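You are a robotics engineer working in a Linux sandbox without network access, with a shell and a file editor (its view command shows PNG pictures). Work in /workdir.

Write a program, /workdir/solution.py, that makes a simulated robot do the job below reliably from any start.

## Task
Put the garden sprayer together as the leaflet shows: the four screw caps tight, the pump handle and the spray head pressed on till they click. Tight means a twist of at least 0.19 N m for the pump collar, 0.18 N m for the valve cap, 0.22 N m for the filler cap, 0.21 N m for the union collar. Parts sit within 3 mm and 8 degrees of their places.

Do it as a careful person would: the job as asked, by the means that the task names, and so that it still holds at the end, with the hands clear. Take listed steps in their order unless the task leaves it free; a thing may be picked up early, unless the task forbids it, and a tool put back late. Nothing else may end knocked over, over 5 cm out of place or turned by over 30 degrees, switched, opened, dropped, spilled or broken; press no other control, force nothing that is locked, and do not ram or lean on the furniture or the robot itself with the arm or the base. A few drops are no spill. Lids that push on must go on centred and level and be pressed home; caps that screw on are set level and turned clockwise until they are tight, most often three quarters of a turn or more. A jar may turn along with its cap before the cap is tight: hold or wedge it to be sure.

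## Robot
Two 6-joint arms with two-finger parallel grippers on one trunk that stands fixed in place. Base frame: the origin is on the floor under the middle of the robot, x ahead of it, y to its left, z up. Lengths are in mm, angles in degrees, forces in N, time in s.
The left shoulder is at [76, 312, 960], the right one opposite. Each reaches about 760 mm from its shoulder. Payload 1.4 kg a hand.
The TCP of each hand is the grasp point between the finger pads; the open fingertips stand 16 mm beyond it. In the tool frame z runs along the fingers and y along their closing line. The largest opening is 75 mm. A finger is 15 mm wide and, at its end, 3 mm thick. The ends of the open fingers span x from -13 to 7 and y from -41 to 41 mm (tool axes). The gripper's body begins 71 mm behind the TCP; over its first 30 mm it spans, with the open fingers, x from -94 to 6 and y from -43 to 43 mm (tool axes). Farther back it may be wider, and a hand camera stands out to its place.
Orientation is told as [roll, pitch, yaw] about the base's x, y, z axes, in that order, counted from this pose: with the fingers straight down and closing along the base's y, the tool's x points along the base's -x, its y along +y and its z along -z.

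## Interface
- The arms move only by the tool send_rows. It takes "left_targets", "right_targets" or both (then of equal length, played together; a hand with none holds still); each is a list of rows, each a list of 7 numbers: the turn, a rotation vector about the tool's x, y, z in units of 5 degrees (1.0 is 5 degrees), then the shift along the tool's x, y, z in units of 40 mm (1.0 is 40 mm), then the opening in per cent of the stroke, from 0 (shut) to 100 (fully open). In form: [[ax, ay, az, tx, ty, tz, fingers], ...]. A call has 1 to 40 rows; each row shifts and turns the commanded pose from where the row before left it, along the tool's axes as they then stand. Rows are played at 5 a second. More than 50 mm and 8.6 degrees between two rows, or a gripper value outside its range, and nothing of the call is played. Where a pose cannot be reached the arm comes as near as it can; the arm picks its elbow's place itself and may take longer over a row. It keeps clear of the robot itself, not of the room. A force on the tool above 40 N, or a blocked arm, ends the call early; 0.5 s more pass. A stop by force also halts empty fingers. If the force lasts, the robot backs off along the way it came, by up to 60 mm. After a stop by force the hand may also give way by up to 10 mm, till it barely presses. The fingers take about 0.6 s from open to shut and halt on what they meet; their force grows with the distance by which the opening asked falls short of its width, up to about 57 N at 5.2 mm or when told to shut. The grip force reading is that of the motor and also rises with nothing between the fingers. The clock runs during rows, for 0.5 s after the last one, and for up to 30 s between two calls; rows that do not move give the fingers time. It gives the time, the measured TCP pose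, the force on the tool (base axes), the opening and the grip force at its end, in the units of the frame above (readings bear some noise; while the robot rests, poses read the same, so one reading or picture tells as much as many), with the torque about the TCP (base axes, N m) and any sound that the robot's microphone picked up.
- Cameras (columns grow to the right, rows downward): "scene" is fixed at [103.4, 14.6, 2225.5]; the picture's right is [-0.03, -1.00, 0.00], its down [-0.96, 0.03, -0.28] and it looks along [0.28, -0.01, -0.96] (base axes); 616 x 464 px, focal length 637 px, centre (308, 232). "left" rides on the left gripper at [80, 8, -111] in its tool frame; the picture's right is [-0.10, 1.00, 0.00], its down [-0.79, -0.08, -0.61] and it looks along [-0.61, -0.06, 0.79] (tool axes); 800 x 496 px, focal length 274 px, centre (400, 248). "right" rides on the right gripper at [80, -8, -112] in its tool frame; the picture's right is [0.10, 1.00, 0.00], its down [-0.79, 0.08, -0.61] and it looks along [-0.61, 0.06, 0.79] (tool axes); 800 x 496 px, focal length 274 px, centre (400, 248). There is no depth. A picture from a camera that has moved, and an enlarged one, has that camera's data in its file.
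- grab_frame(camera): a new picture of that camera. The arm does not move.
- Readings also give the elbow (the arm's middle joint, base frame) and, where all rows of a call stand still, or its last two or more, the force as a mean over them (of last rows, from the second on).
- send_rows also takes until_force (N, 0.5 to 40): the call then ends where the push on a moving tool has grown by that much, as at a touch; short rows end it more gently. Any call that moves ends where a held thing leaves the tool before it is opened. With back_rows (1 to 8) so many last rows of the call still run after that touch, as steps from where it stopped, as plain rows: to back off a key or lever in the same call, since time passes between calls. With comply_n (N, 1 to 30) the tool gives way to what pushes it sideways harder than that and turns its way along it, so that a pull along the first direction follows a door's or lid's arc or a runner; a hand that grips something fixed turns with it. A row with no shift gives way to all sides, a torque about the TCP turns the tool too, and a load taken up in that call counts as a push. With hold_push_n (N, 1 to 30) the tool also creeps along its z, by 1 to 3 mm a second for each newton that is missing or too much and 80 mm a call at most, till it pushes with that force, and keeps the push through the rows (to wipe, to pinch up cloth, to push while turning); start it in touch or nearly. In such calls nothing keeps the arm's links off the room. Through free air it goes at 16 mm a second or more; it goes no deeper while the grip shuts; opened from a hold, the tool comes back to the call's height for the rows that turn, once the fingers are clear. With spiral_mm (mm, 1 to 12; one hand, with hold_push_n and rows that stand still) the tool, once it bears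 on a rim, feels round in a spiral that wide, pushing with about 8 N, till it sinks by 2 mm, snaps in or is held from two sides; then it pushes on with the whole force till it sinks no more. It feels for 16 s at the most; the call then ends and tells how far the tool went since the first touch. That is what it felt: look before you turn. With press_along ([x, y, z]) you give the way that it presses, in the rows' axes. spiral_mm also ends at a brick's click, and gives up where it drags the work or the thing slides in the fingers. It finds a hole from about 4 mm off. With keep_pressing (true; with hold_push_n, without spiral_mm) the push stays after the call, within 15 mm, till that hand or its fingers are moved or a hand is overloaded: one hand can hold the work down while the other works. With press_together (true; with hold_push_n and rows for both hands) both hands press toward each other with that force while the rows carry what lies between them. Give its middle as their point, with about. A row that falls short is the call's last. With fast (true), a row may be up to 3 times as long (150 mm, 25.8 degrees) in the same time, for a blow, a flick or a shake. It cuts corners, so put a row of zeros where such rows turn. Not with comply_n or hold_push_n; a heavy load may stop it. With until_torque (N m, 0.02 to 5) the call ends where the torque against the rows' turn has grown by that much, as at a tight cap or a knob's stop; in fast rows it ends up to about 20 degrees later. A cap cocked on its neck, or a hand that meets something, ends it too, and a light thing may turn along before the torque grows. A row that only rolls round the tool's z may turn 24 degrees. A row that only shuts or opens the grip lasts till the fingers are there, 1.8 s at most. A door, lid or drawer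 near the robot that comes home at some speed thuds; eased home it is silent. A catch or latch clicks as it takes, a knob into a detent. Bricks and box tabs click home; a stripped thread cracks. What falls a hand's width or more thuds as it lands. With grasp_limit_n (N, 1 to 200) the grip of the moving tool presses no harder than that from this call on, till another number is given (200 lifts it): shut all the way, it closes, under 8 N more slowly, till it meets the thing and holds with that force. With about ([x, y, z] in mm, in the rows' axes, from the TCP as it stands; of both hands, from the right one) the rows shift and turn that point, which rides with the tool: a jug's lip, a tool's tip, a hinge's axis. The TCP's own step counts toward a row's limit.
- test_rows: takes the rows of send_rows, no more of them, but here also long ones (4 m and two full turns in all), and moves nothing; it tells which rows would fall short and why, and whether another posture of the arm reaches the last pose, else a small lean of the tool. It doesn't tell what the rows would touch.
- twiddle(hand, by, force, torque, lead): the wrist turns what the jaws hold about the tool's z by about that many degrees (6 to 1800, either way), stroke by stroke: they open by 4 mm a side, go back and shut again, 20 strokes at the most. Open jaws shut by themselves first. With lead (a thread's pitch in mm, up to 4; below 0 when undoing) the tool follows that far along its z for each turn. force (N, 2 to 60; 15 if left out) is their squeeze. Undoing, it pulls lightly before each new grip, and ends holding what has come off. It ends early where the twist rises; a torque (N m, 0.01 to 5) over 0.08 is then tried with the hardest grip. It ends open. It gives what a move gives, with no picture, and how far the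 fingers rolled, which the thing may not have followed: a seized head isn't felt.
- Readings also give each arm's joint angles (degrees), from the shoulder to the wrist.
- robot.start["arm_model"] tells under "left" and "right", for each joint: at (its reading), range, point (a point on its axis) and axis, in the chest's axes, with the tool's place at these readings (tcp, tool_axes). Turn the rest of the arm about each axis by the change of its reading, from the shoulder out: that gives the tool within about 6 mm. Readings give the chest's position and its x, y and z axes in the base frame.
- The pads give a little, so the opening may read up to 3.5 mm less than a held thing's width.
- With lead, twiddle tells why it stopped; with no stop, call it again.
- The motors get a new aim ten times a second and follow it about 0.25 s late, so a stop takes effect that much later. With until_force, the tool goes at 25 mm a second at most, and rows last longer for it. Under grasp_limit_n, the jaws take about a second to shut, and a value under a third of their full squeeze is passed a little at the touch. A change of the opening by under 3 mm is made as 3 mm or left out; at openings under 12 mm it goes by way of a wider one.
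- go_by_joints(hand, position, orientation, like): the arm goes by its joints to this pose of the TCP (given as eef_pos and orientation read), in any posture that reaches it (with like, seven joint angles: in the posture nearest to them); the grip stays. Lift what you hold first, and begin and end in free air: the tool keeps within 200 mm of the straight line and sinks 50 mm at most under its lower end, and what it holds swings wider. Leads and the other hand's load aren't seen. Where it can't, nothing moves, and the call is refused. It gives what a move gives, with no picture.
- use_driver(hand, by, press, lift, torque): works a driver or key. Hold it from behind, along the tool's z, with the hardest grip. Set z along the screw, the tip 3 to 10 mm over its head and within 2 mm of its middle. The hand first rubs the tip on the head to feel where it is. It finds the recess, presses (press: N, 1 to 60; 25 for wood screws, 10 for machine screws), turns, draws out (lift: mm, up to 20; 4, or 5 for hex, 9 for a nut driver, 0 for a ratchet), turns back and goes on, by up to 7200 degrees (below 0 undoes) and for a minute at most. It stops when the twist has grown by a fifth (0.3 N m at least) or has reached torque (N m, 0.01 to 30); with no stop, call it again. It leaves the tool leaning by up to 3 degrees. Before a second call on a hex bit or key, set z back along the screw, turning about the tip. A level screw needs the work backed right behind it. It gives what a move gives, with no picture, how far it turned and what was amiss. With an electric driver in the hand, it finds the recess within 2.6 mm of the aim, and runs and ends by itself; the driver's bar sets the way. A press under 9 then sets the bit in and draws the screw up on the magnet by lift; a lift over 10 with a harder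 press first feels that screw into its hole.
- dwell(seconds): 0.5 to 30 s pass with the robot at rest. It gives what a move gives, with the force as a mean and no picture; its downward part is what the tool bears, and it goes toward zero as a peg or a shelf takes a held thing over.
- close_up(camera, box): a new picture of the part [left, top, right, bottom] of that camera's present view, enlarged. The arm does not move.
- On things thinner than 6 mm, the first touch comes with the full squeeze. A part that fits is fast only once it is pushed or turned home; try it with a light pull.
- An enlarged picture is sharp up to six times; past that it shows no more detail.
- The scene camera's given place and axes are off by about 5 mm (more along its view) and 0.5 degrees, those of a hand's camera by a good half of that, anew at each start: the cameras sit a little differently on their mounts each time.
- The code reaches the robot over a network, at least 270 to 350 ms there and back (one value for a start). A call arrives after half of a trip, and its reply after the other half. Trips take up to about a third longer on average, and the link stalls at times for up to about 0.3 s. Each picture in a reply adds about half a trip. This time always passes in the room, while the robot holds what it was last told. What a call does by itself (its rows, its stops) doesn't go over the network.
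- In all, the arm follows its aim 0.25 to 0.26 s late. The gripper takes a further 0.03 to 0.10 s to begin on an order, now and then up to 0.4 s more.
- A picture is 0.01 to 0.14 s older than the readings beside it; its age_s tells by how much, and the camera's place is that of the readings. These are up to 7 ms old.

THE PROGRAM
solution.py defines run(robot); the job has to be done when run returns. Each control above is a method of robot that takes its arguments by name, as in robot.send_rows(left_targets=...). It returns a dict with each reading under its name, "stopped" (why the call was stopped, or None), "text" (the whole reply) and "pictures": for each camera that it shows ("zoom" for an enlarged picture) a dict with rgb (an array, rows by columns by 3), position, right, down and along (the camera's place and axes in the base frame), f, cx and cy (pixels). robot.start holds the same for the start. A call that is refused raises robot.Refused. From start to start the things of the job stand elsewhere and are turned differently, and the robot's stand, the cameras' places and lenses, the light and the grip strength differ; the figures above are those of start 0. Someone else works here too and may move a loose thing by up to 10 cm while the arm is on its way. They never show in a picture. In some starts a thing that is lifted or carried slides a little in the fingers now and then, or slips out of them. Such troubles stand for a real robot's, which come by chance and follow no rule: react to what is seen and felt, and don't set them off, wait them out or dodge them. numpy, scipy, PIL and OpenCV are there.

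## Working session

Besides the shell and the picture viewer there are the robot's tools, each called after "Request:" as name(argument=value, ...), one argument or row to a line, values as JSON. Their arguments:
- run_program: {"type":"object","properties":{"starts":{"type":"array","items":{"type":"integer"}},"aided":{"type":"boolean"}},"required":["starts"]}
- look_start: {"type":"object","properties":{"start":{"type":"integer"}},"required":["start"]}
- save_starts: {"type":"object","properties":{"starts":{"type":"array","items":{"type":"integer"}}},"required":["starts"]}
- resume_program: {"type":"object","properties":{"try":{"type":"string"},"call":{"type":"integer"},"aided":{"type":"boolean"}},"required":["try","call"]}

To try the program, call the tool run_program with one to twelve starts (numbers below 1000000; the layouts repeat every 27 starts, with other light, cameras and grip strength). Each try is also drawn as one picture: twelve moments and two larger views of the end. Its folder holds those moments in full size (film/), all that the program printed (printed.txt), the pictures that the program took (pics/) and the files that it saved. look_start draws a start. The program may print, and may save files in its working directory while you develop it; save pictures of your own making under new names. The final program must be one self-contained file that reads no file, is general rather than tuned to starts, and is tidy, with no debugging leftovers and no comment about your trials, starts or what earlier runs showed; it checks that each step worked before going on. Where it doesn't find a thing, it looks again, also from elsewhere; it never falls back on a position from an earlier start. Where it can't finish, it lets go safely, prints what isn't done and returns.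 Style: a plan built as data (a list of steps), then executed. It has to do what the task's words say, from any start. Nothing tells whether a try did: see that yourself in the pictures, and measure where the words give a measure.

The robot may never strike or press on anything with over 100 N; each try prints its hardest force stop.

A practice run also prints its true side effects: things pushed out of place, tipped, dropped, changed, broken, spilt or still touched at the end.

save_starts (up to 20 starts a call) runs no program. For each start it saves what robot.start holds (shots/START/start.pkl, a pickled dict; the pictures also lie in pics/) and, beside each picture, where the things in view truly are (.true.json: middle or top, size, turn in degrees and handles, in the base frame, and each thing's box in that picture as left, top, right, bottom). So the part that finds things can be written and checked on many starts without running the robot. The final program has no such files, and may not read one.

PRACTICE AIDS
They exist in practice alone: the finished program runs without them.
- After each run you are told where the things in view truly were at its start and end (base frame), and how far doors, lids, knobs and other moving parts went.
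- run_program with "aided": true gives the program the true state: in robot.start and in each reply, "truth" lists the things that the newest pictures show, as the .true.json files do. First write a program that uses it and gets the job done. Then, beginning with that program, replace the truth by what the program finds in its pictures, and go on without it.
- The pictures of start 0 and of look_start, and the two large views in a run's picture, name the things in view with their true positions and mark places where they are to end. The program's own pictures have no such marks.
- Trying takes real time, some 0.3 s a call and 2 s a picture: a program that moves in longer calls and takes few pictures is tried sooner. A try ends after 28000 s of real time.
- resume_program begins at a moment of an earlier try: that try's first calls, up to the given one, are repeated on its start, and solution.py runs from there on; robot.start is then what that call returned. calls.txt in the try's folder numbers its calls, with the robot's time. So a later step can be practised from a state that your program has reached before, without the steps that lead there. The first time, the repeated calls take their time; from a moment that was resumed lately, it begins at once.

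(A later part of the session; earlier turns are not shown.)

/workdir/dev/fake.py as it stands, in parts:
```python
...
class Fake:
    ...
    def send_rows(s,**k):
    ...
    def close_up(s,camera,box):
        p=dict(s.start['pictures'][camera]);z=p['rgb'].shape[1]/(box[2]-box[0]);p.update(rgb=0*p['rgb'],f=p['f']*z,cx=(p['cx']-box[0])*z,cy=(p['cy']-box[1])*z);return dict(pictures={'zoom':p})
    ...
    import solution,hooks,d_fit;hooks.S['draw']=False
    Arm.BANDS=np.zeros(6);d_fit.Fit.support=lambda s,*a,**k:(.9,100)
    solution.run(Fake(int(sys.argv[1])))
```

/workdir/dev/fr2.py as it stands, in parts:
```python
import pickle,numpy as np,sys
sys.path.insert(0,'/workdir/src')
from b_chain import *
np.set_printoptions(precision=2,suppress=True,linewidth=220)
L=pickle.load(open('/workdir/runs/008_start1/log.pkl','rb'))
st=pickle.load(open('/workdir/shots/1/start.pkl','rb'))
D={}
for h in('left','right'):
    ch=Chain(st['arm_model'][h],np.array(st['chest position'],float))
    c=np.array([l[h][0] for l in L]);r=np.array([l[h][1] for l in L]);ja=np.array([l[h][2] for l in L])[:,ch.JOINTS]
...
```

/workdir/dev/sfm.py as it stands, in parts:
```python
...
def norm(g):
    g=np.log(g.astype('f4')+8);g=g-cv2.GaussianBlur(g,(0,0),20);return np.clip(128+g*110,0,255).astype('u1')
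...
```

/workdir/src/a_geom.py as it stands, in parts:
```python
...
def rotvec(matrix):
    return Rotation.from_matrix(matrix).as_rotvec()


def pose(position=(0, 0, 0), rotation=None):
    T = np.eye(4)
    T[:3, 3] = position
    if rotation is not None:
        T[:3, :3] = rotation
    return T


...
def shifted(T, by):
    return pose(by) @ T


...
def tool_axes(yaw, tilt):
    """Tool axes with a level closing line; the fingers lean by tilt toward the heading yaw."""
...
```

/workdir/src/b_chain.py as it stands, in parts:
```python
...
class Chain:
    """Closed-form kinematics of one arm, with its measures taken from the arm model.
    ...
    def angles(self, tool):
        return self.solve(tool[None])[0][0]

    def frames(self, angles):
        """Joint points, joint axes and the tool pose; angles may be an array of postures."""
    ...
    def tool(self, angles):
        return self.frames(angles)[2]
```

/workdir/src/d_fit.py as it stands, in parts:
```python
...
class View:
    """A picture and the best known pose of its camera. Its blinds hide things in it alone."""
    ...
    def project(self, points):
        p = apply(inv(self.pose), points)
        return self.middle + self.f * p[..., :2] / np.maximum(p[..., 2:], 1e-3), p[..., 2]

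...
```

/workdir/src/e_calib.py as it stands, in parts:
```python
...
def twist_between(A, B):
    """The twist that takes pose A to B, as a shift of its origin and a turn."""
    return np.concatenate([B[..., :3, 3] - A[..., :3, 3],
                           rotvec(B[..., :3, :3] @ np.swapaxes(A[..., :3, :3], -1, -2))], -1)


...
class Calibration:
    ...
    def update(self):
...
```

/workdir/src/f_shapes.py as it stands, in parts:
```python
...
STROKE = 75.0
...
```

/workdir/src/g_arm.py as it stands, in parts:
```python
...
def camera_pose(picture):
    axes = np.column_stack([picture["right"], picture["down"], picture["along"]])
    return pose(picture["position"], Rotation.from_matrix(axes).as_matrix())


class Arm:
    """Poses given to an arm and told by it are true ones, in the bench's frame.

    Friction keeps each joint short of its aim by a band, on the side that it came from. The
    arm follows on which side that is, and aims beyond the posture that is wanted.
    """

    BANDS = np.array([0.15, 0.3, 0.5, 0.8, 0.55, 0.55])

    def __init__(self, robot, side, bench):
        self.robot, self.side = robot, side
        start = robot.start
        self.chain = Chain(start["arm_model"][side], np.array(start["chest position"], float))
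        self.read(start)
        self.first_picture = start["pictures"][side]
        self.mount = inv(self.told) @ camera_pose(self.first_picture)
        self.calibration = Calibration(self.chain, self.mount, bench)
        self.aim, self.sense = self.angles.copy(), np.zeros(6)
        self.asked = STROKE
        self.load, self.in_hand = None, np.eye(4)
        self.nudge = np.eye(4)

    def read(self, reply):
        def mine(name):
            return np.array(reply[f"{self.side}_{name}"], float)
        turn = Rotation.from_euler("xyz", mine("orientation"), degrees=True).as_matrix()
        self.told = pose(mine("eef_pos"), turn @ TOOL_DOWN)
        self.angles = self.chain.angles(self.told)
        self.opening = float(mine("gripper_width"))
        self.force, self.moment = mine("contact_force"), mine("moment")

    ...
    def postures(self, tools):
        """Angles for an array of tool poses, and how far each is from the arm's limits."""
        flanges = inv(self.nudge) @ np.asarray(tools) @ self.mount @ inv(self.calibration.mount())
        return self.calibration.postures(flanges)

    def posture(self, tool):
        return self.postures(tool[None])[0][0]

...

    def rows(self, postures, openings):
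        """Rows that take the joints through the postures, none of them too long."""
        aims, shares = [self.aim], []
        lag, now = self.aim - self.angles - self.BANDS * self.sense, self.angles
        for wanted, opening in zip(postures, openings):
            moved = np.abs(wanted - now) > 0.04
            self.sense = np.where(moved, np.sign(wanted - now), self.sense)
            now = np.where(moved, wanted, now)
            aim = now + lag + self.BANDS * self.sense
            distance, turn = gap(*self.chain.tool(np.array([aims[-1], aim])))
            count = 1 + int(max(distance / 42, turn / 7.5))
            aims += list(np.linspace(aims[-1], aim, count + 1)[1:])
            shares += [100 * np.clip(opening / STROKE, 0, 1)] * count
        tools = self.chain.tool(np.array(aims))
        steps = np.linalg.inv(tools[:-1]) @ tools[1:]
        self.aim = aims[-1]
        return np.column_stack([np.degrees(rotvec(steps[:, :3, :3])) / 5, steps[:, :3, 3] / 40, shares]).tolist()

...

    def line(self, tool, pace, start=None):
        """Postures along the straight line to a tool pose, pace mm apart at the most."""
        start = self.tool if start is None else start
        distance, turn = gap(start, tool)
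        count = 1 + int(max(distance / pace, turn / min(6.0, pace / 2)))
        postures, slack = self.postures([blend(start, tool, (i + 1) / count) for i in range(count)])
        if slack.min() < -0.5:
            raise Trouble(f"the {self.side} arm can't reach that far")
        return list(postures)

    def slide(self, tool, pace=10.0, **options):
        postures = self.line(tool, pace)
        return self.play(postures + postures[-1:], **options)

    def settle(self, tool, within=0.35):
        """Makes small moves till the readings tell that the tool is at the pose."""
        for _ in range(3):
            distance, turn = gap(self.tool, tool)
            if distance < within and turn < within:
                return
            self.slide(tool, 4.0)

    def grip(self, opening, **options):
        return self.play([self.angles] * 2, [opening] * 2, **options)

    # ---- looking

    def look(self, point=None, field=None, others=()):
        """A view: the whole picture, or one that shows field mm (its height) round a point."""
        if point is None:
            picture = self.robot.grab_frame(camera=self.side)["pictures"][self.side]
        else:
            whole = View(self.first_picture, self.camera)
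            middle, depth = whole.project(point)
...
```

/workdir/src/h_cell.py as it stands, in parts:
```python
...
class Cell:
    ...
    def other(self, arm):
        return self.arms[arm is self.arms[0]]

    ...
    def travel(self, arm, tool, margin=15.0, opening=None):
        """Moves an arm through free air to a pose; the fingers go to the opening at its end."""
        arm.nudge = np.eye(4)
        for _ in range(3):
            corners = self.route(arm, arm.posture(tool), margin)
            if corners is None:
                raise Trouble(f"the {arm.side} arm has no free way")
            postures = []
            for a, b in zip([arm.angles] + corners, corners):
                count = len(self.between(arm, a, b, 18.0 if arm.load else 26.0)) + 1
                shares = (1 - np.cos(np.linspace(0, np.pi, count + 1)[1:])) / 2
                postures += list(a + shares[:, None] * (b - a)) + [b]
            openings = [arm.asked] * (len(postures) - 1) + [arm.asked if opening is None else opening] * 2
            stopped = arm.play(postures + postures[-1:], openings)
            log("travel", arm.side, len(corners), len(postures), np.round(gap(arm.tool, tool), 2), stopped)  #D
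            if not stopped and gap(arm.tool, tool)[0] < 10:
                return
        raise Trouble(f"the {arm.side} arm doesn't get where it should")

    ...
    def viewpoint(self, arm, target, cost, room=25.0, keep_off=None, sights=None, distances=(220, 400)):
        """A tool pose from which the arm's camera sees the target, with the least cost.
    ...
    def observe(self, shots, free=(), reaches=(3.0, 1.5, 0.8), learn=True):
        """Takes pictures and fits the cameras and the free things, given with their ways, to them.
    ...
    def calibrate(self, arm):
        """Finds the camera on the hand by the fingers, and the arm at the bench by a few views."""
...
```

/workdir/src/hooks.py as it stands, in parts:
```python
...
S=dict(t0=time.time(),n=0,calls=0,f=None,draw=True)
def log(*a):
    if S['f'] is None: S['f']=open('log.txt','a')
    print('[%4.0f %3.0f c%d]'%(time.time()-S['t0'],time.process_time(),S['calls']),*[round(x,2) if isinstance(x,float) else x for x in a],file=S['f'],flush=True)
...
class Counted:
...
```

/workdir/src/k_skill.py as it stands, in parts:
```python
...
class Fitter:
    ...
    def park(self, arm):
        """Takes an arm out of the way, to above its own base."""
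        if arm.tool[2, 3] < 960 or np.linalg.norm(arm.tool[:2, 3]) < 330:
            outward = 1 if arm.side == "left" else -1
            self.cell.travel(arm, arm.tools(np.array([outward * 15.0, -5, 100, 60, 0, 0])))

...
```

```bash
cd /workdir; cat > dev/fr3.py <<'E'
import pickle,numpy as np,sys
sys.path.insert(0,'/workdir/src')
from b_chain import *
from scipy.optimize import least_squares
np.set_printoptions(precision=2,suppress=True,linewidth=220)
L=pickle.load(open('/workdir/runs/008_start1/log.pkl','rb'))
st=pickle.load(open('/workdir/shots/1/start.pkl','rb'))
for h in('left','right'):
    ch=Chain(st['arm_model'][h],np.array(st['chest position'],float))
    c=np.array([l[h][0] for l in L]);r=np.array([l[h][1] for l in L])
    print(h)
    pred=np.zeros_like(r)
    for j in range(6):
        def f(p):
            return np.clip(r[:-1,j],c[1:,j]-p[0]+p[1],c[1:,j]+p[0]+p[1])
        s=least_squares(lambda p:f(p)-r[1:,j],[.3,0]);pred[1:,j]=f(s.x)
        d=np.diff(r[:,j]);lag=(c-r)[1:,j]
        print(j,s.x,'res',s.fun.std().round(3),' by size of move:',[(a,np.round(np.mean((np.sign(d)*(lag+s.x[1]))[(abs(d)>=a)&(abs(d)<b)]),2)) for a,b in((0,.1),(.1,.3),(.3,.7),(.7,1.5),(1.5,9))])
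    A,B=ch.tool(pred[1:]),ch.tool(r[1:])
    e=B[:,:3,3]-A[:,:3,3];w=np.degrees(rotvec(B[:,:3,:3]@np.swapaxes(A[:,:3,:3],1,2)))
    print('tcp res',e.std(0),w.std(0));print(np.corrcoef(np.c_[e,w].T))
    print('joint res corr');print(np.corrcoef((r-pred)[1:].T))
    e=ch.frames(r[1:])[0][:,4]-ch.frames(pred[1:])[0][:,4];print('wrist res',e.std(0))
    F=np.array([l[h][3] for l in L]);print('force std',F.std(0),F.mean(0))
E
python dev/fr3.py
```

```text
left
0 [0.05 0.13] res 0.126  by size of move: [(0, np.float64(0.03)), (0.1, np.float64(0.02)), (0.3, np.float64(0.04)), (0.7, np.float64(-0.01)), (1.5, np.float64(-0.01))]
1 [0.11 0.08] res 0.133  by size of move: [(0, np.float64(0.05)), (0.1, np.float64(0.09)), (0.3, np.float64(0.09)), (0.7, np.float64(0.05)), (1.5, np.float64(0.09))]
2 [0.14 0.14] res 0.2  by size of move: [(0, np.float64(0.01)), (0.1, np.float64(0.05)), (0.3, np.float64(0.09)), (0.7, np.float64(0.11)), (1.5, np.float64(0.1))]
3 [ 0.6  -0.14] res 0.146  by size of move: [(0, np.float64(0.07)), (0.1, np.float64(0.3)), (0.3, np.float64(0.44)), (0.7, np.float64(0.59)), (1.5, np.float64(0.58))]
4 [ 0.51 -0.07] res 0.135  by size of move: [(0, np.float64(-0.01)), (0.1, np.float64(0.3)), (0.3, np.float64(0.4)), (0.7, np.float64(0.47)), (1.5, np.float64(0.63))]
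5 [0.5  0.16] res 0.13  by size of move: [(0, np.float64(0.13)), (0.1, np.float64(0.44)), (0.3, np.float64(0.44)), (0.7, np.float64(0.49)), (1.5, np.float64(0.52))]
tcp res [0.71 0.62 0.72] [0.12 0.16 0.13]
[[ 1.   -0.12  0.68 -0.01 -0.6  -0.12]
 [-0.12  1.   -0.25  0.2  -0.03  0.43]
 [ 0.68 -0.25  1.    0.16 -0.67 -0.12]
 [-0.01  0.2   0.16  1.   -0.15 -0.09]
 [-0.6  -0.03 -0.67 -0.15  1.    0.08]
 [-0.12  0.43 -0.12 -0.09  0.08  1.  ]]
joint res corr
[[ 1.   -0.05  0.31 -0.29 -0.53  0.43]
 [-0.05  1.   -0.75  0.49 -0.12 -0.09]
 [ 0.31 -0.75  1.   -0.56 -0.04  0.21]
 [-0.29  0.49 -0.56  1.    0.09 -0.22]
 [-0.53 -0.12 -0.04  0.09  1.   -0.29]
 [ 0.43 -0.09  0.21 -0.22 -0.29  1.  ]]
wrist res [0.57 0.61 0.65]
force std [1.16 0.58 1.2 ] [-0.07 -0.12 -0.19]
right
0 [ 0.04 -0.09] res 0.084  by size of move: [(0, np.float64(0.01)), (0.1, np.float64(0.02)), (0.3, np.float64(0.01)), (0.7, np.float64(0.07)), (1.5, np.float64(0.01))]
1 [0.26 0.09] res 0.136  by size of move: [(0, np.float64(0.04)), (0.1, np.float64(0.13)), (0.3, np.float64(0.2)), (0.7, np.float64(0.16)), (1.5, np.float64(0.31))]
2 [ 0.1  -0.12] res 0.286  by size of move: [(0, np.float64(-0.01)), (0.1, np.float64(0.09)), (0.3, np.float64(-0.04)), (0.7, np.float64(-0.01)), (1.5, np.float64(0.01))]
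3 [0.79 0.29] res 0.205  by size of move: [(0, np.float64(0.01)), (0.1, np.float64(0.27)), (0.3, np.float64(0.29)), (0.7, np.float64(0.85)), (1.5, np.float64(0.71))]
4 [0.51 0.13] res 0.17  by size of move: [(0, np.float64(0.16)), (0.1, np.float64(0.28)), (0.3, np.float64(0.35)), (0.7, np.float64(0.48)), (1.5, np.float64(0.5))]
5 [ 0.51 -0.03] res 0.117  by size of move: [(0, np.float64(0.01)), (0.1, np.float64(0.42)), (0.3, np.float64(0.45)), (0.7, np.float64(0.48)), (1.5, np.float64(0.58))]
tcp res [0.85 0.61 1.12] [0.13 0.21 0.13]
[[ 1.   -0.23  0.59 -0.19 -0.78  0.15]
 [-0.23  1.   -0.25  0.34  0.23  0.33]
 [ 0.59 -0.25  1.   -0.22 -0.78  0.05]
 [-0.19  0.34 -0.22  1.    0.2   0.22]
 [-0.78  0.23 -0.78  0.2   1.   -0.07]
 [ 0.15  0.33  0.05  0.22 -0.07  1.  ]]
joint res corr
[[ 1.   -0.19  0.21 -0.11 -0.57  0.32]
 [-0.19  1.   -0.75  0.41  0.14 -0.18]
 [ 0.21 -0.75  1.   -0.53 -0.16  0.17]
 [-0.11  0.41 -0.53  1.    0.08 -0.06]
 [-0.57  0.14 -0.16  0.08  1.   -0.34]
 [ 0.32 -0.18  0.17 -0.06 -0.34  1.  ]]
wrist res [0.53 0.59 0.93]
force std [1.9  0.63 1.25] [-0.32 -0.06 -0.41]
```

```bash
cd /workdir; grep -n -A6 "down" runs/007_start1/log.txt | cut -c1-700 | head -50; head -c 1500 runs/007_start1/calls.txt; ls runs/007_start1 runs/004_start0/pics | head -80
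```

```text
63:[  85   9 c77]   down stopped in row 8 (right hand): the force on the tool changed by as much as was asked; the commanded pose now lies on the row's line, as far along as the tool got [ 6.91  3.74 21.54] [-4.3 -2.4 -1. ] 9, 38.6, 0.0, 76.8, 37.4, 88.5, -4.7]
64-right_elbow: [211.9, -193.9, 1166.1]
65-right joints allow a turn about the tool's z of: [120.0, -110.0]
66-chest position: [-0.1, 0.1, 959.9]
67-chest axes: [[1.0, 0.0, 0.0], [0.0, 1.0, 0.0], [0.0, 0.0, 1.0]]
68-stopped in row 8 (right hand): the force on the tool changed by as much as was asked; the commanded pose now lies on the row's line, as far along as the tool got
69-[  88   9 c79]   pic 18 
--
110:[ 167  15 c142]   down None [-0.19 -0.65  1.48] [-4.4  3.8  1.9] right_contact_force: [-0.5, -1.1, 1.0]
111-right_moment: [-0.04, 0.02, -0.01]
112-right_gripper_width: 45.9
113-right_finger_force: 0.1
114-right_joint angles: [-2.6, 51.9, 0.0, 58.5, 75.8, 25.5, -85.4]
115-right_elbow: [287.9, -310.0, 1123.1]
116-left joints allow a turn about the tool's z of: [120.0, -110.0]
--
161:[ 254  19 c207]   down stopped in row 25 (right hand): the force on the tool changed by as much as was asked; the commanded pose now lies on the row's line, as far along as the tool got [ 2.08 -0.21  5.39] [-1.8 -0.4  2.2]  0.0, 90.0, 33.3, 91.0, -1.1]
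162-right_elbow: [212.0, -251.1, 1183.9]
163-right joints allow a turn about the tool's z of: [120.0, -120.0]
164-chest position: [-0.2, 0.1, 959.9]
165-chest axes: [[1.0, 0.0, 0.0001], [0.0, 1.0, 0.0], [-0.0001, 0.0, 1.0]]
166-stopped in row 25 (right hand): the force on the tool changed by as much as was asked; the commanded pose now lies on the row's line, as far along as the tool got
167-[ 257  19 c209]   pic 40 
1 6.3 s send_rows
2 6.7 s close_up
3 7.3 s close_up
4 12.9 s send_rows
5 13.3 s close_up
6 17.4 s send_rows
7 17.7 s close_up
8 21.8 s send_rows
9 22.2 s close_up
10 27.4 s send_rows
11 27.7 s close_up
12 28.3 s close_up
13 33.5 s send_rows
14 33.9 s close_up
15 40.7 s send_rows
16 41.0 s close_up
17 46.5 s send_rows
18 46.9 s close_up
19 52.5 s send_rows
20 57.0 s send_rows
21 57.4 s grab_frame
22 58.0 s close_up
23 60.6 s send_rows
24 62.1 s send_rows
25 63.4 s send_rows
26 64.6 s send_rows
27 65.0 s grab_frame
28 65.5 s close_up
29 67.7 s send_rows
30 69.2 s send_rows
31 70.6 s send_rows
32 72.1 s send_rows
33 74.5 s send_rows
34 76.6 s send_rows
35 76.9 s close_up
36 83.2 s send_rows
37 87.7 s send_rows
38 89.6 s send_rows
39 89.9 s close_up
40 90.5 s close_up
41 91.0 s close_up
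42 91.6 s close_up
43 93.6 s send_rows
44 94.9 s send_rows
45 96.5 s send_rows
46 97.9 s send_rows
47 98.3 s close_up
48 98.9 s close_up
49 100.6 s send_rows
50 101.9 s send_rows
51 103.1 s send_rows
52 104.5 s send_rows
53 104.9 s close_up
54 105.5 s close_up
55 107.4 s send_rows
56 108.9 s send_rows
57 110.2 s send_rows
58 111.5 s send_rows
59 111.8 s close_up
60 112.4 s close_up
61 114.3 s send_rows
62 115.8 s send_rows
63 117.1 s send_rows
64 118.6 s send_rows
65 118.9 s close_up
66 119.5 s close_up
67 121.2 s send_rows
68 122.7 s send_rows
69 124.0 s send_rows
70 125.4 s send_rows
71 125.8 s close_up
72 126.4 s close_up
73 128.3 s send_rows
74 129.8 s send_rows
75 131.3 s send_rows
76 132.8 sruns/004_start0/pics:
000_left.json
000_left.png
000_right.json
000_right.png
000_scene.json
000_scene.png
047_right.json
047_right.png

runs/007_start1:
calls.txt
dbg
film
film.png
log.txt
pics
printed.txt
solution.py
state_cal.pkl
state_dip.pkl
state_end.pkl
state_seal.pkl
state_sieve.pkl
```

View /workdir/shots/5/pics/000_scene.png

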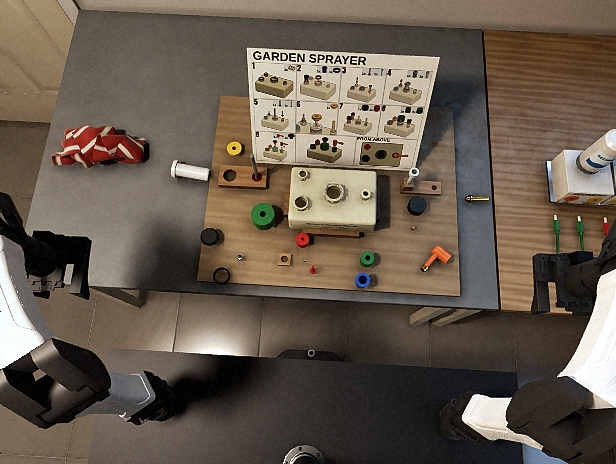

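```bash
cd /workdir; sed -n 70,125p runs/007_start1/log.txt | grep -v "^right_\|^left_\|^chest\|joints allow" | cut -c1-160
```

```text
[  88   9 c79]   in [ 2.17  1.34 22.48] [0.19 0.12 0.97]
[  89   9 c80] right_elbow: [211.9, -193.9, 1166.1]
[  92  10 c83]   pic 19 
[  92  10 c83]   left [ 2.19 -2.05 20.92] [0.19 0.2  0.96]
[  93  11 c83] seal left (35, 14.0, 8, 6.5) 0.55 0.52 [-24.81  19.71 123.39   3.02  -1.19   2.04] [-41.41  53.41  41.15  51.51   2.53  -3.41]
[  94  11 c84] travel right 1 18 [4.1  0.92] None
[  96  11 c85] travel left 1 8 [3.73 0.89] None
[  97  11 c87]   pic 20 
[  97  11 c87]   look seal (0.8064516129032258, 279) [ 0.25 -0.23  0.25] nudge (1.6355874784352729, 0.43505133257729334)
[ 102  11 c93]   pic 21 
[ 102  11 c93]   look seal (0.9715639810426541, 211) [ 0.05  0.26 -0.19] nudge (1.6469583582541816, 0.35322445756916837)
[ 104  11 c97]   at grasp (4.031205477301318, 0.35866504844010066)
[ 107  11 c98]   gripped 19.9 of 40.6 er_width: 45.9
[ 108  11 c99]   lift None 19.9
[ 109  12 c100]   pic 22 
[ 109  12 c100]   held (0.2088888888888889, 225) [-1.92  0.49  1.52 -0.48  0.8   0.11]
[ 114  12 c101] travel left 3 31 [7.03 0.59] None
[ 118  12 c102] travel right 1 15 [3.24 0.53] None
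[ 123  13 c107]   pic 23 
[ 123  13 c107]   line up (0.48769574944071586, 447) [0.76 1.45 2.92] [ 3.7   2.59 -0.  ] [0.07 0.1  0.03]
[ 130  13 c113]   pic 24 
[ 130  13 c113]   line up (0.45098039215686275, 255) [ 3.05 -0.26  5.24] [ 1.16 -2.33  0.  ] [0.07 0.12 0.04]
[ 138  14 c119]   pic 25 
[ 138  14 c119]   line up (0.28391167192429023, 317) [-2.59  4.16 -6.63] [-1.59 -2.9   0.  ] [0.09 0.16 0.06]
[ 145  14 c125]   pic 26 
[ 145  14 c125]   line up (0.31456953642384106, 302) [-1.09 -0.93 -3.34] [-2.27 -2.91  0.  ] [0.09 0.18 0.05]
[ 152  14 c131]   pic 27 
[ 152  14 c131]   line up (0.42124542124542125, 273) [-5.9   1.64 -7.03] [-1.94 -1.1   0.  ] [0.09 0.13 0.04]
[ 160  15 c137]   pic 28 
[ 160  15 c137]   line up (0.43891402714932126, 221) [ 0.29 -3.41  5.2 ] [-1.46 -1.7   0.  ] [0.09 0.13 0.04]
[ 165  15 c141] SAVED seal
[ 167  15 c142]   down None [-0.19 -0.65  1.48] [-4.4  3.8  1.9] right_contact_force: [-0.5, -1.1, 1.0]
[ 169  15 c144]   pic 29 
[ 169  15 c144]   in [-0.23  0.67  2.15] [-0.01 -0.02  1.  ]
[ 173  15 c145] 
```

View /workdir/runs/007_start1/dbg/028.jpg

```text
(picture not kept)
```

```bash
cd /workdir; python - <<'E'
import re
s=open('src/g_arm.py').read()
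s=s.replace('''    Friction keeps each joint short of its aim by a band, on the side that it came from. The
    arm follows on which side that is, and aims beyond the posture that is wanted.
    """

    BANDS = np.array([0.15, 0.3, 0.5, 0.8, 0.55, 0.55])
''','''    Friction keeps each joint short of its aim by a band, on the side that it came from, and
    the load adds a lag. The arm keeps track of both, and aims beyond the posture that is wanted.
    """

    BANDS = np.array([0.04, 0.17, 0.10, 0.62, 0.51, 0.50])
''')
s=s.replace('''        self.aim, self.sense = self.angles.copy(), np.zeros(6)
        self.asked = STROKE
''','''        self.aim, self.lag, self.unsure = self.angles.copy(), np.zeros(6), 9.0
        self.asked, self.heard = STROKE, ""
''')
a=s.index('    def rows(self');b=s.index('    def line(self')
s=s[:a]+'''    def aims(self, postures, openings):
        """Aims that take the joints through the postures, and the fingers' openings with them."""
        aims, widths, now, sense = [self.aim], [], self.angles, np.zeros(6)
        for wanted, opening in zip(postures, openings):
            aim = aims[-1]
            if wanted is not None:
                moved = np.abs(wanted - now) > 0.2 * self.BANDS
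                sense, now = np.where(moved, np.sign(wanted - now), sense), np.where(moved, wanted, now)
                aim = now + self.lag + self.BANDS * sense
            distance, turn = gap(*self.chain.tool(np.array([aims[-1], aim])))
            count = 1 + int(max(distance / 42, turn / 7.5))
            aims += list(np.linspace(aims[-1], aim, count + 1)[1:])
            widths += [opening] * count
        return np.array(aims), widths, sense

    def play(self, postures, openings=None, touching=False, **options):
        """Moves through the postures; None holds still. Tells why it was stopped, if it was."""
        openings = [self.asked] * len(postures) if openings is None else openings
        aims, widths, sense = self.aims(postures, openings)
        tools = self.chain.tool(aims)
        steps = np.linalg.inv(tools[:-1]) @ tools[1:]
        rows = np.column_stack([np.degrees(rotvec(steps[:, :3, :3])) / 5, steps[:, :3, 3] / 40,
                                100 * np.clip(np.array(widths) / STROKE, 0, 1)]).round(7)
        before, self.heard = self.told, ""
        for first in range(0, len(rows), 40):
            reply = self.robot.send_rows(**{self.side + "_targets": rows[first:first + 40].tolist()}, **options)
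            self.read(reply)
            self.heard += reply["text"]
            if reply["stopped"]:
                break
        if self.load:
            self.load.pose = self.tool @ self.in_hand
        self.aim, self.asked = aims[-1], widths[-1]
        if reply["stopped"]:
            way = np.linspace(aims[:-1], aims[1:], 20).reshape(-1, 6)
            misses = twist_between(self.chain.tool(way), self.told) * [1, 1, 1, 100, 100, 100]
            self.aim, self.unsure = way[np.argmin(np.linalg.norm(misses, axis=1))], 9.0
        elif not touching and sense.any():
            self.learn_lag(sense, gap(before, self.told)[0])
        return reply["stopped"]

    def learn_lag(self, sense, distance):
        """Each move ends with some scatter, so the lag is averaged over those at one place."""
        behind = self.aim - self.angles - self.lag
        surplus = behind - np.where(sense, self.BANDS * sense, np.clip(behind, -self.BANDS, self.BANDS))
        self.unsure += 0.03 + (distance / 60) ** 2 + 4 * (np.abs(surplus).max() > 0.8)
        gain = self.unsure / (self.unsure + 1)
        self.lag, self.unsure = self.lag + gain * surplus, gain

'''+s[b:]
a=s.index('    def slide(self');b=s.index('    # ---- looking')
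s=s[:a]+'''    def slide(self, tool, pace=10.0, **options):
        return self.play(self.line(tool, pace) + [None], **options)

    def settle(self, tool, within=1.2, tries=3):
        """Makes small moves till the readings tell that the tool is at the pose."""
        for _ in range(tries):
            distance, turn = gap(self.tool, tool)
            if distance < within and turn < 0.6:
                return
            self.slide(tool, 4.0)

    def grip(self, opening, **options):
        return self.play([None] * 2, [opening] * 2, **options)

'''+s[b:]
open('src/g_arm.py','w').write(s)
s=open('src/h_cell.py').read()
s=s.replace('stopped = arm.play(postures + postures[-1:], openings)','stopped = arm.play(postures + [None], openings)')
open('src/h_cell.py','w').write(s)
E
cat > solution.py <<'E'
import sys,pickle; sys.path.insert(0,'/workdir/src')
from k_skill import *
import hooks
def run(robot):
    robot=hooks.Counted(robot)
    f=pickle.load(open('/workdir/runs/007_start1/state_cal.pkl','rb'));c=f.cell
    for a in c.arms:
        a.robot=robot;a.lag=a.aim-a.angles-np.array([0.15, 0.3, 0.5, 0.8, 0.55, 0.55])*a.sense;a.unsure=9.
    hooks.S['draw']=False
    rng=np.random.default_rng(0)
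    f.park(c.arms[0]);a=c.arms[1]
    T0=pose([-20,-76,900],tool_axes(20,42))
    c.travel(a,T0)
    def seen():
        c.observe([(a,[(np.array([0,0,850.]),200)])],learn=False);return a.tool
    a.nudge=np.eye(4)
    for k in range(24):
        T=shifted(T0,rng.normal(size=3)*[1,3,8][k%3]);a.slide(T,4)
        e=twist_between(T,a.tool)*[1,1,1,57,57,57];n=''
        if k<10: R=a.tool;n=twist_between(R,seen())*[1,1,1,57,57,57];a.nudge=np.eye(4)
        log('goal',e,'seen',n,'lag',a.lag,a.unsure)
    for step in(0.05,0.2,0.5,1.0):
        for k in range(6):
            p=a.told;r=robot.send_rows(right_targets=[[0,0,0,0,step/40*(1 if k<3 else -1),0,100]]*1);a.read(r)
            log('tiny',step,(inv(p)@a.told)[:3,3])
    for k in range(6):
        p=a.told;r=robot.send_rows(right_targets=[[0,0,0,0,0,0,100]]*2);a.read(r)
        log('zero',(inv(p)@a.told)[:3,3])
E
```

```text
(no output)
```

Request:
resume_program(
  try="007_start1",
  call=18,
  aided=true,
)

```text
start 1: the program ran to its end; ended at 135 s after 66 calls; force stops 0; side effects: none; picture: runs/009_start1/film.png
truly, at the start (base frame, mm): neck seal middle [385.0, 146.0, 768.0], turned -55.0 degrees; pump barrel middle [391.0, 236.0, 808.0], turned -132.0 degrees; piston rod middle [560.0, 112.0, 832.0], turned -90.0 degrees; guide bush middle [302.0, 177.0, 770.0], turned -165.0 degrees; valve pin middle [396.0, 27.0, 786.0], turned 38.0 degrees; valve spring middle [505.0, 235.0, 772.0], turned 137.0 degrees; filler sieve middle [505.0, -301.0, 783.0], turned -11.0 degrees; dip tube middle [560.0, -273.0, 811.0], turned -90.0 degrees; brass riser middle [642.0, -378.0, 793.0], turned -169.0 degrees; pump collar middle [475.0, 182.0, 783.0], turned -90.0 degrees; pump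 handle middle [628.0, 178.0, 777.0], turned -149.0 degrees; valve cap middle [301.0, 27.0, 775.0], turned -166.0 degrees; filler cap middle [291.0, -227.0, 774.0], turned 26.0 degrees; union collar middle [287.0, -156.0, 778.0], turned -159.0 degrees; spray head middle [404.0, -268.0, 773.0], turned 92.0 degrees; green tube middle [382.0, -684.0, 754.0]
truly, at the end (base frame, mm): neck seal middle [385.0, 146.0, 768.0], turned -55.0 degrees; pump barrel middle [391.0, 236.0, 808.0], turned -132.0 degrees; piston rod middle [560.0, 112.0, 832.0], turned -90.0 degrees; guide bush middle [302.0, 177.0, 770.0], turned -165.0 degrees; valve pin middle [396.0, 27.0, 786.0], turned 38.0 degrees; valve spring middle [505.0, 235.0, 772.0], turned 137.0 degrees; filler sieve middle [505.0, -301.0, 783.0], turned -11.0 degrees; dip tube middle [560.0, -273.0, 811.0], turned -90.0 degrees; brass riser middle [642.0, -378.0, 793.0], turned -169.0 degrees; pump collar middle [475.0, 182.0, 783.0], turned -90.0 degrees; pump handle middle [628.0, 178.0, 777.0], turned -149.0 degrees; valve cap middle [301.0, 27.0, 775.0], turned -166.0 degrees; filler cap middle [291.0, -227.0, 774.0], turned 26.0 degrees; union collar middle [287.0, -156.0, 778.0], turned -159.0 degrees; spray head middle [404.0, -268.0, 773.0], turned 92.0 degrees; sprayer tank middle [500.0, -83.0, 809.0], turned -90.0 degrees
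```

```bash
cd /workdir; cat runs/009_start1/log.txt | cut -c1-220
```

```text
[  15   0 c1] travel left 1 19 [2.4  0.52] None
[  16   0 c2] travel right 1 11 [2.02 0.38] None
[  18   0 c4] goal [-0.06  0.07  0.17  0.02 -0.16  0.02] seen [ 1.48 -1.01  0.16 -0.02  0.07 -0.03] lag [-0.03 -0.09  0.09 -0.12  0.03  0.06] 0.5
[  19   1 c6] goal [-0.03 -0.38 -0.08 -0.02 -0.08 -0.08] seen [ 0.8   1.1  -0.16  0.01  0.1   0.26] lag [-0.02 -0.09  0.04 -0.07  0.05  0.06] 0.35
[  20   1 c8] goal [-0.15 -0.63  1.1  -0.1   0.01  0.16] seen [ 1.36 -0.78  0.41  0.11  0.    0.1 ] lag [ 0.   -0.04  0.07 -0.13  0.02  0.13] 0.3
[  22   1 c10] goal [ 0.02  0.47 -0.52  0.17 -0.11 -0.04] seen [ 0.63  1.2  -0.36  0.    0.15  0.25] lag [-0.01 -0.04  0.01 -0.13  0.01  0.09] 0.28
[  23   1 c12] goal [-0.08 -0.73 -0.57 -0.03  0.03 -0.07] seen [ 0.69  0.33 -0.12  0.07  0.19  0.21] lag [ 0.01 -0.05 -0.02 -0.11  0.01  0.09] 0.24
[  24   1 c14] goal [ 0.21  0.7   0.46  0.02 -0.17 -0.08] seen [ 0.7   1.01 -0.44 -0.02  0.08  0.17] lag [-0.01 -0.04 -0.03 -0.08  0.05  0.07] 0.22
[  25   1 c16] goal [-0.07 -0.7   0.07  0.16 -0.32 -0.11] seen [ 1.06 -0.82  0.5   0.01  0.06  0.08] lag [ 0.01  0.01 -0.13  0.06  0.04  0.06] 0.21
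[  26   1 c18] goal [ 0.41 -0.26  0.75  0.2  -0.   -0.27] seen [0.66 1.08 0.29 0.02 0.06 0.25] lag [ 0.02  0.02 -0.11  0.04  0.04  0.  ] 0.2
[  27   2 c20] goal [ 0.26 -0.2   1.37  0.16 -0.12 -0.04] seen [ 1.59 -0.46  0.49  0.09  0.04  0.01] lag [ 0.04  0.06 -0.11  0.04  0.03  0.  ] 0.2
[  29   2 c22] goal [ 0.19  0.72 -0.62 -0.08 -0.09  0.06] seen [ 0.93 -0.71 -0.29  0.06  0.15  0.11] lag [ 0.01  0.04 -0.12  0.08  0.07  0.01] 0.2
[  29   2 c23] goal [ 0.71  0.09 -0.13 -0.05  0.02  0.12] seen  lag [ 0.02  0.   -0.08  0.08  0.07  0.01] 0.19
[  29   2 c24] goal [-0.63  1.44  0.52  0.    0.15  0.09] seen  lag [-0.02  0.   -0.04  0.02  0.07 -0.01] 0.19
[  30   2 c25] goal [-0.25 -0.31 -0.73 -0.03  0.24 -0.11] seen  lag [-0.01 -0.02 -0.02 -0.03  0.07 -0.03] 0.19
[  30   2 c26] goal [-0.65 -0.29  0.15  0.01  0.03 -0.11] seen  lag [-0.01  0.01 -0.05 -0.03  0.08 -0.05] 0.19
[  31   2 c27] goal [ 0.02 -0.54  0.78  0.1  -0.13 -0.01] seen  lag [ 0.01  0.04 -0.08 -0.03  0.06 -0.04] 0.21
[  31   2 c28] goal [ 0.21 -0.38 -0.81 -0.03  0.24 -0.01] seen  lag [ 0.02 -0.   -0.03 -0.09  0.06 -0.04] 0.22
[  32   2 c29] goal [-1.31 -0.48 -0.31 -0.07  0.12  0.12] seen  lag [ 0.03  0.03 -0.08 -0.09  0.05 -0.04] 0.2
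[  32   2 c30] goal [ 0.22  0.21 -0.17 -0.1   0.01  0.06] seen  lag [ 0.02  0.01 -0.05 -0.09  0.07 -0.03] 0.23
[  32   2 c31] goal [-0.33 -0.64  0.16  0.17  0.1   0.03] seen  lag [ 0.05  0.03 -0.07 -0.11 -0.01 -0.01] 0.22
[  33   2 c32] goal [-0.08 -0.41 -0.21  0.15  0.08 -0.07] seen  lag [ 0.08  0.03 -0.08 -0.11 -0.04 -0.03] 0.2
[  33   2 c33] goal [-0.25  0.5  -0.63 -0.03  0.12 -0.21] seen  lag [ 0.04  0.01 -0.07 -0.12  0.01 -0.09] 0.24
[  34   2 c34] goal [-0.22  0.86 -0.49 -0.1   0.22 -0.07] seen  lag [ 0.   -0.04 -0.   -0.2   0.06 -0.13] 0.26
[  34   2 c35] goal [ 0.53 -0.22  1.41  0.1  -0.14  0.19] seen  lag [ 0.03 -0.01  0.02 -0.22  0.06 -0.13] 0.24
[  35   2 c36] goal [ 0.62  0.46  0.35 -0.13 -0.31  0.22] seen  lag [ 0.   -0.    0.   -0.13  0.08 -0.06] 0.29
[  35   2 c37] tiny 0.05 [ 0.03 -0.09 -0.02]
[  35   2 c38] tiny 0.05 [ 0.05  0.13 -0.04]
[  36   2 c39] tiny 0.05 [0. 0. 0.]
[  36   2 c40] tiny 0.05 [ 0.07  0.03 -0.06]
[  36   2 c41] tiny 0.05 [0. 0. 0.]
[  36   2 c42] tiny 0.05 [0. 0. 0.]
[  37   2 c43] tiny 0.2 [0. 0. 0.]
[  37   2 c44] tiny 0.2 [ 0.07  0.03 -0.06]
[  37   2 c45] tiny 0.2 [0.77 0.07 0.13]
[  38   2 c46] tiny 0.2 [-0.03  0.09  0.02]
[  38   2 c47] tiny 0.2 [0. 0. 0.]
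[  38   2 c48] tiny 0.2 [-0.05 -0.13  0.04]
[  38   2 c49] tiny 0.5 [-0.14 -0.03 -0.02]
[  39   2 c50] tiny 0.5 [-0.08  1.26 -0.08]
[  39   2 c51] tiny 0.5 [0. 0. 0.]
[  39   2 c52] tiny 0.5 [-0.06 -0.   -0.08]
[  40   2 c53] tiny 0.5 [-0.22 -0.92  0.07]
[  40   2 c54] tiny 0.5 [-0.16  0.06  0.  ]
[  40   2 c55] tiny 1.0 [ 0.23  0.95 -0.21]
[  40   2 c56] tiny 1.0 [0. 0. 0.]
[  41   2 c57] tiny 1.0 [-0.06  1.49 -0.1 ]
[  41   2 c58] tiny 1.0 [-0.05 -0.63 -0.07]
[  41   2 c59] tiny 1.0 [-0.05 -0.79  0.18]
[  42   2 c60] tiny 1.0 [-0.   -1.14 -0.11]
[  42   2 c61] zero [-0.02 -0.22  0.02]
[  42   2 c62] zero [ 0.02 -0.09 -0.02]
[  43   2 c63] zero [-0.06 -0.   -0.08]
[  43   2 c64] zero [-0.07 -0.03  0.06]
[  43   2 c65] zero [-0.06 -0.   -0.08]
[  44   2 c66] zero [0. 0. 0.]
```

```bash
cd /workdir; cat > dev/fr4.py <<'E'
import sys,pickle; sys.path.insert(0,'/workdir/src')
from k_skill import *
import hooks
f=pickle.load(open('/workdir/runs/007_start1/state_cal.pkl','rb'));c=f.cell;a=c.arms[1]
rng=np.random.default_rng(0);T0=pose([-20,-76,900],tool_axes(20,42))
E=[[-0.06,0.07,0.17,0.02,-0.16,0.02],[-0.03,-0.38,-0.08,-0.02,-0.08,-0.08],[-0.15,-0.63,1.1,-0.1,0.01,0.16],[0.02,0.47,-0.52,0.17,-0.11,-0.04],[-0.08,-0.73,-0.57,-0.03,0.03,-0.07],[0.21,0.7,0.46,0.02,-0.17,-0.08],[-0.07,-0.7,0.07,0.16,-0.32,-0.11],[0.41,-0.26,0.75,0.2,0,-0.27],[0.26,-0.2,1.37,0.16,-0.12,-0.04],[0.19,0.72,-0.62,-0.08,-0.09,0.06]]
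S=[[1.48,-1.01,0.16,-0.02,0.07,-0.03],[0.8,1.1,-0.16,0.01,0.1,0.26],[1.36,-0.78,0.41,0.11,0.,0.1],[0.63,1.2,-0.36,0.,0.15,0.25],[0.69,0.33,-0.12,0.07,0.19,0.21],[0.7,1.01,-0.44,-0.02,0.08,0.17],[1.06,-0.82,0.5,0.01,0.06,0.08],[0.66,1.08,0.29,0.02,0.06,0.25],[1.59,-0.46,0.49,0.09,0.04,0.01],[0.93,-0.71,-0.29,0.06,0.15,0.11]]
def mv(T,e): e=np.array(e);return pose(T[:3,3]+e[:3],rot(e[3:]/57)@T[:3,:3])
p=a.angles
for k in range(10):
    T=mv(shifted(T0,rng.normal(size=3)*[1,3,8][k%3]),E[k]);q=a.posture(T);print(q-p,a.posture(mv(T,S[k]))-q);p=q
print(q)
E
python dev/fr4.py
```

```text
[-23.72  12.76  25.44 -58.06  35.63 -49.66] [-0.21  0.24 -0.4   0.24  0.12 -0.13]
[-0.26 -0.05 -0.03  0.17  0.1  -0.13] [ 0.05  0.28 -0.39  0.2   0.17 -0.13]
[ 0.78  3.   -2.76 -0.14 -0.4   0.37] [-0.23  0.15 -0.29  0.11  0.3  -0.18]
[-0.52 -3.09  3.29 -0.41  0.38 -0.09] [ 0.07  0.3  -0.39  0.24  0.15 -0.1 ]
[ 0.16 -0.71  1.79 -0.89 -0.24  0.04] [-0.08  0.24 -0.38  0.3   0.29 -0.13]
[-0.4  -0.19 -0.2   0.19  0.25 -0.29] [ 0.08  0.28 -0.3   0.11  0.07 -0.07]
[ 0.27  1.09 -1.84  0.56 -0.14  0.28] [-0.2   0.13 -0.33  0.26  0.21 -0.19]
[-0.59  0.61 -1.45  1.14  0.39 -0.23] [ 0.06  0.19 -0.36  0.22  0.16 -0.12]
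[ 0.25  1.27 -0.07 -1.3  -0.07 -0.04] [-0.18  0.23 -0.45  0.23  0.2  -0.07]
[ 0.41 -1.91  1.47  0.54 -0.37  0.08] [-0.21  0.22 -0.3   0.2   0.29 -0.17]
[18.46 16.73 98.18 25.19 -0.22 -0.57]
```

```bash
cd /workdir; python - <<'E'
s=open('src/g_arm.py').read()
s=s.replace('''    Friction keeps each joint short of its aim by a band, on the side that it came from, and
    the load adds a lag. The arm keeps track of both, and aims beyond the posture that is wanted.
    """

    BANDS = np.array([0.04, 0.17, 0.10, 0.62, 0.51, 0.50])
''','''    Friction keeps each motor short of its aim by a band, on the side that it came from, the
    load adds a lag, and the link trails the motor by the gear's play. The arm keeps track of
    all three, and aims beyond the posture that is wanted.
    """

    BANDS = np.array([0.04, 0.17, 0.10, 0.62, 0.51, 0.50])
    PLAY = np.array([0.14, 0.04, 0.0, 0.0, 0.07, 0.05])
''')
s=s.replace('''        self.read(start)
''','''        self.read(start)
        self.angles = self.motors
''')
s=s.replace("self.angles = self.chain.angles(self.told)","self.motors = self.chain.angles(self.told)")
a=s.index('    def aims(self');b=s.index('    def play(self')
s=s[:a]+'''    def aims(self, postures, openings):
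        """Aims that take the joints through the postures, with the fingers' openings.

        Also tells in which sense each joint moves last, and from where.
        """
        aims, widths, now, sense, origin = [self.aim], [], self.angles, np.zeros(6), self.angles
        for wanted, opening in zip(postures, openings):
            aim = aims[-1]
            if wanted is not None:
                moved = np.abs(wanted - now) > 0.02 + 0.15 * self.BANDS
                origin = np.where(moved & (np.sign(wanted - now) != sense), now, origin)
                sense, now = np.where(moved, np.sign(wanted - now), sense), np.where(moved, wanted, now)
                aim = now + self.lag + (self.BANDS + self.PLAY) * sense
            distance, turn = gap(*self.chain.tool(np.array([aims[-1], aim])))
            count = 1 + int(max(distance / 42, turn / 7.5))
            aims += list(np.linspace(aims[-1], aim, count + 1)[1:])
            widths += [opening] * count
        return np.array(aims), widths, sense, origin

'''+s[b:]
s=s.replace("aims, widths, sense = self.aims","aims, widths, sense, origin = self.aims")
s=s.replace('''                break
        if self.load:''','''                break
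        self.angles = np.clip(origin, self.motors - self.PLAY, self.motors + self.PLAY)
        if self.load:''')
s=s.replace("behind = self.aim - self.angles - self.lag","behind = self.aim - self.motors - self.lag")
open('src/g_arm.py','w').write(s)
E
cat > solution.py <<'E'
import sys,pickle; sys.path.insert(0,'/workdir/src')
from k_skill import *
import hooks
def run(robot):
    robot=hooks.Counted(robot);hooks.S['draw']=False
    f=Fitter(robot);c=f.cell;o=c.arms[0].calibration.bench
    p=robot.start['pictures']['scene'];v=View(p,shifted(camera_pose(p),-o))
    px=v.project(box((-290,220),(-460,460),(750,800)))[0];lo=np.maximum(px.min(0),0).astype(int);hi=px.max(0)
    tiles=[];truth={t['name']:t for t in robot.start['truth']}
    for y in range(lo[1],int(hi[1]),92):
        for x in range(lo[0],int(hi[0]),122):
            b=[min(x,616-123),min(y,464-93)];b+=[b[0]+123,b[1]+93]
            r=robot.close_up(camera='scene',box=b);tiles.append((b,r['pictures']['zoom']));truth.update({t['name']:t for t in r['truth']})
    D=dict(start=robot.start,tiles=tiles,truth=truth,origin=o,views=[],play=[])
    try:
      for a in c.arms:
        c.calibrate(a)
      rng=np.random.default_rng(0)
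      for a in c.arms:
        s=1 if a.side=='left' else -1
        f.park(c.other(a))
        for tg in([-120,s*120,770.],[0,s*280,770.]):
            tg=np.array(tg);c.travel(a,c.viewpoint(a,tg,lambda si,d,q:np.abs(si[:,2]+.75)+np.abs(d-300)/300))
            fit=c.observe([(a,[(None,None),(tg,260)])]);D['views']+=[(a.side,fit.views)]
            for v in fit.views: v.blurred={}
        c.travel(a,pose([-50,s*70,935],tool_axes(-s*30,45)),10);q=a.angles
        for k in range(8):
            a.play([q+rng.choice([-1,1],6)*rng.uniform(.3,1.3,6)]*2+[None]);a.nudge=np.eye(4)
            c.observe([(a,[(np.array([0,0,850.]),260)])],learn=False);T=a.tool;a.nudge=np.eye(4)
            D['play'].append((a.side,a.angles,a.motors,a.posture(T)))
    finally: pickle.dump(D,open('data.pkl','wb'))
E
cd dev; sed -i 's/Arm.BANDS=np.zeros(6);/Arm.BANDS=np.zeros(6);Arm.PLAY=np.zeros(6);/; s/return dict(pictures={.zoom.:p})/return dict(pictures={"zoom":p},truth=[])/' fake.py; time python fake.py 5; tail -3 /tmp/fk/log.txt
```

```text
[   7   7 c56] travel right 1 10 [0.08 0.02] None
[   7   7 c59] travel right 1 10 [0. 0.] None
[   7   7 c62] travel right 1 12 [0. 0.] None
real	0m7.925s
user	0m7.735s
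sys	0m0.555s
```

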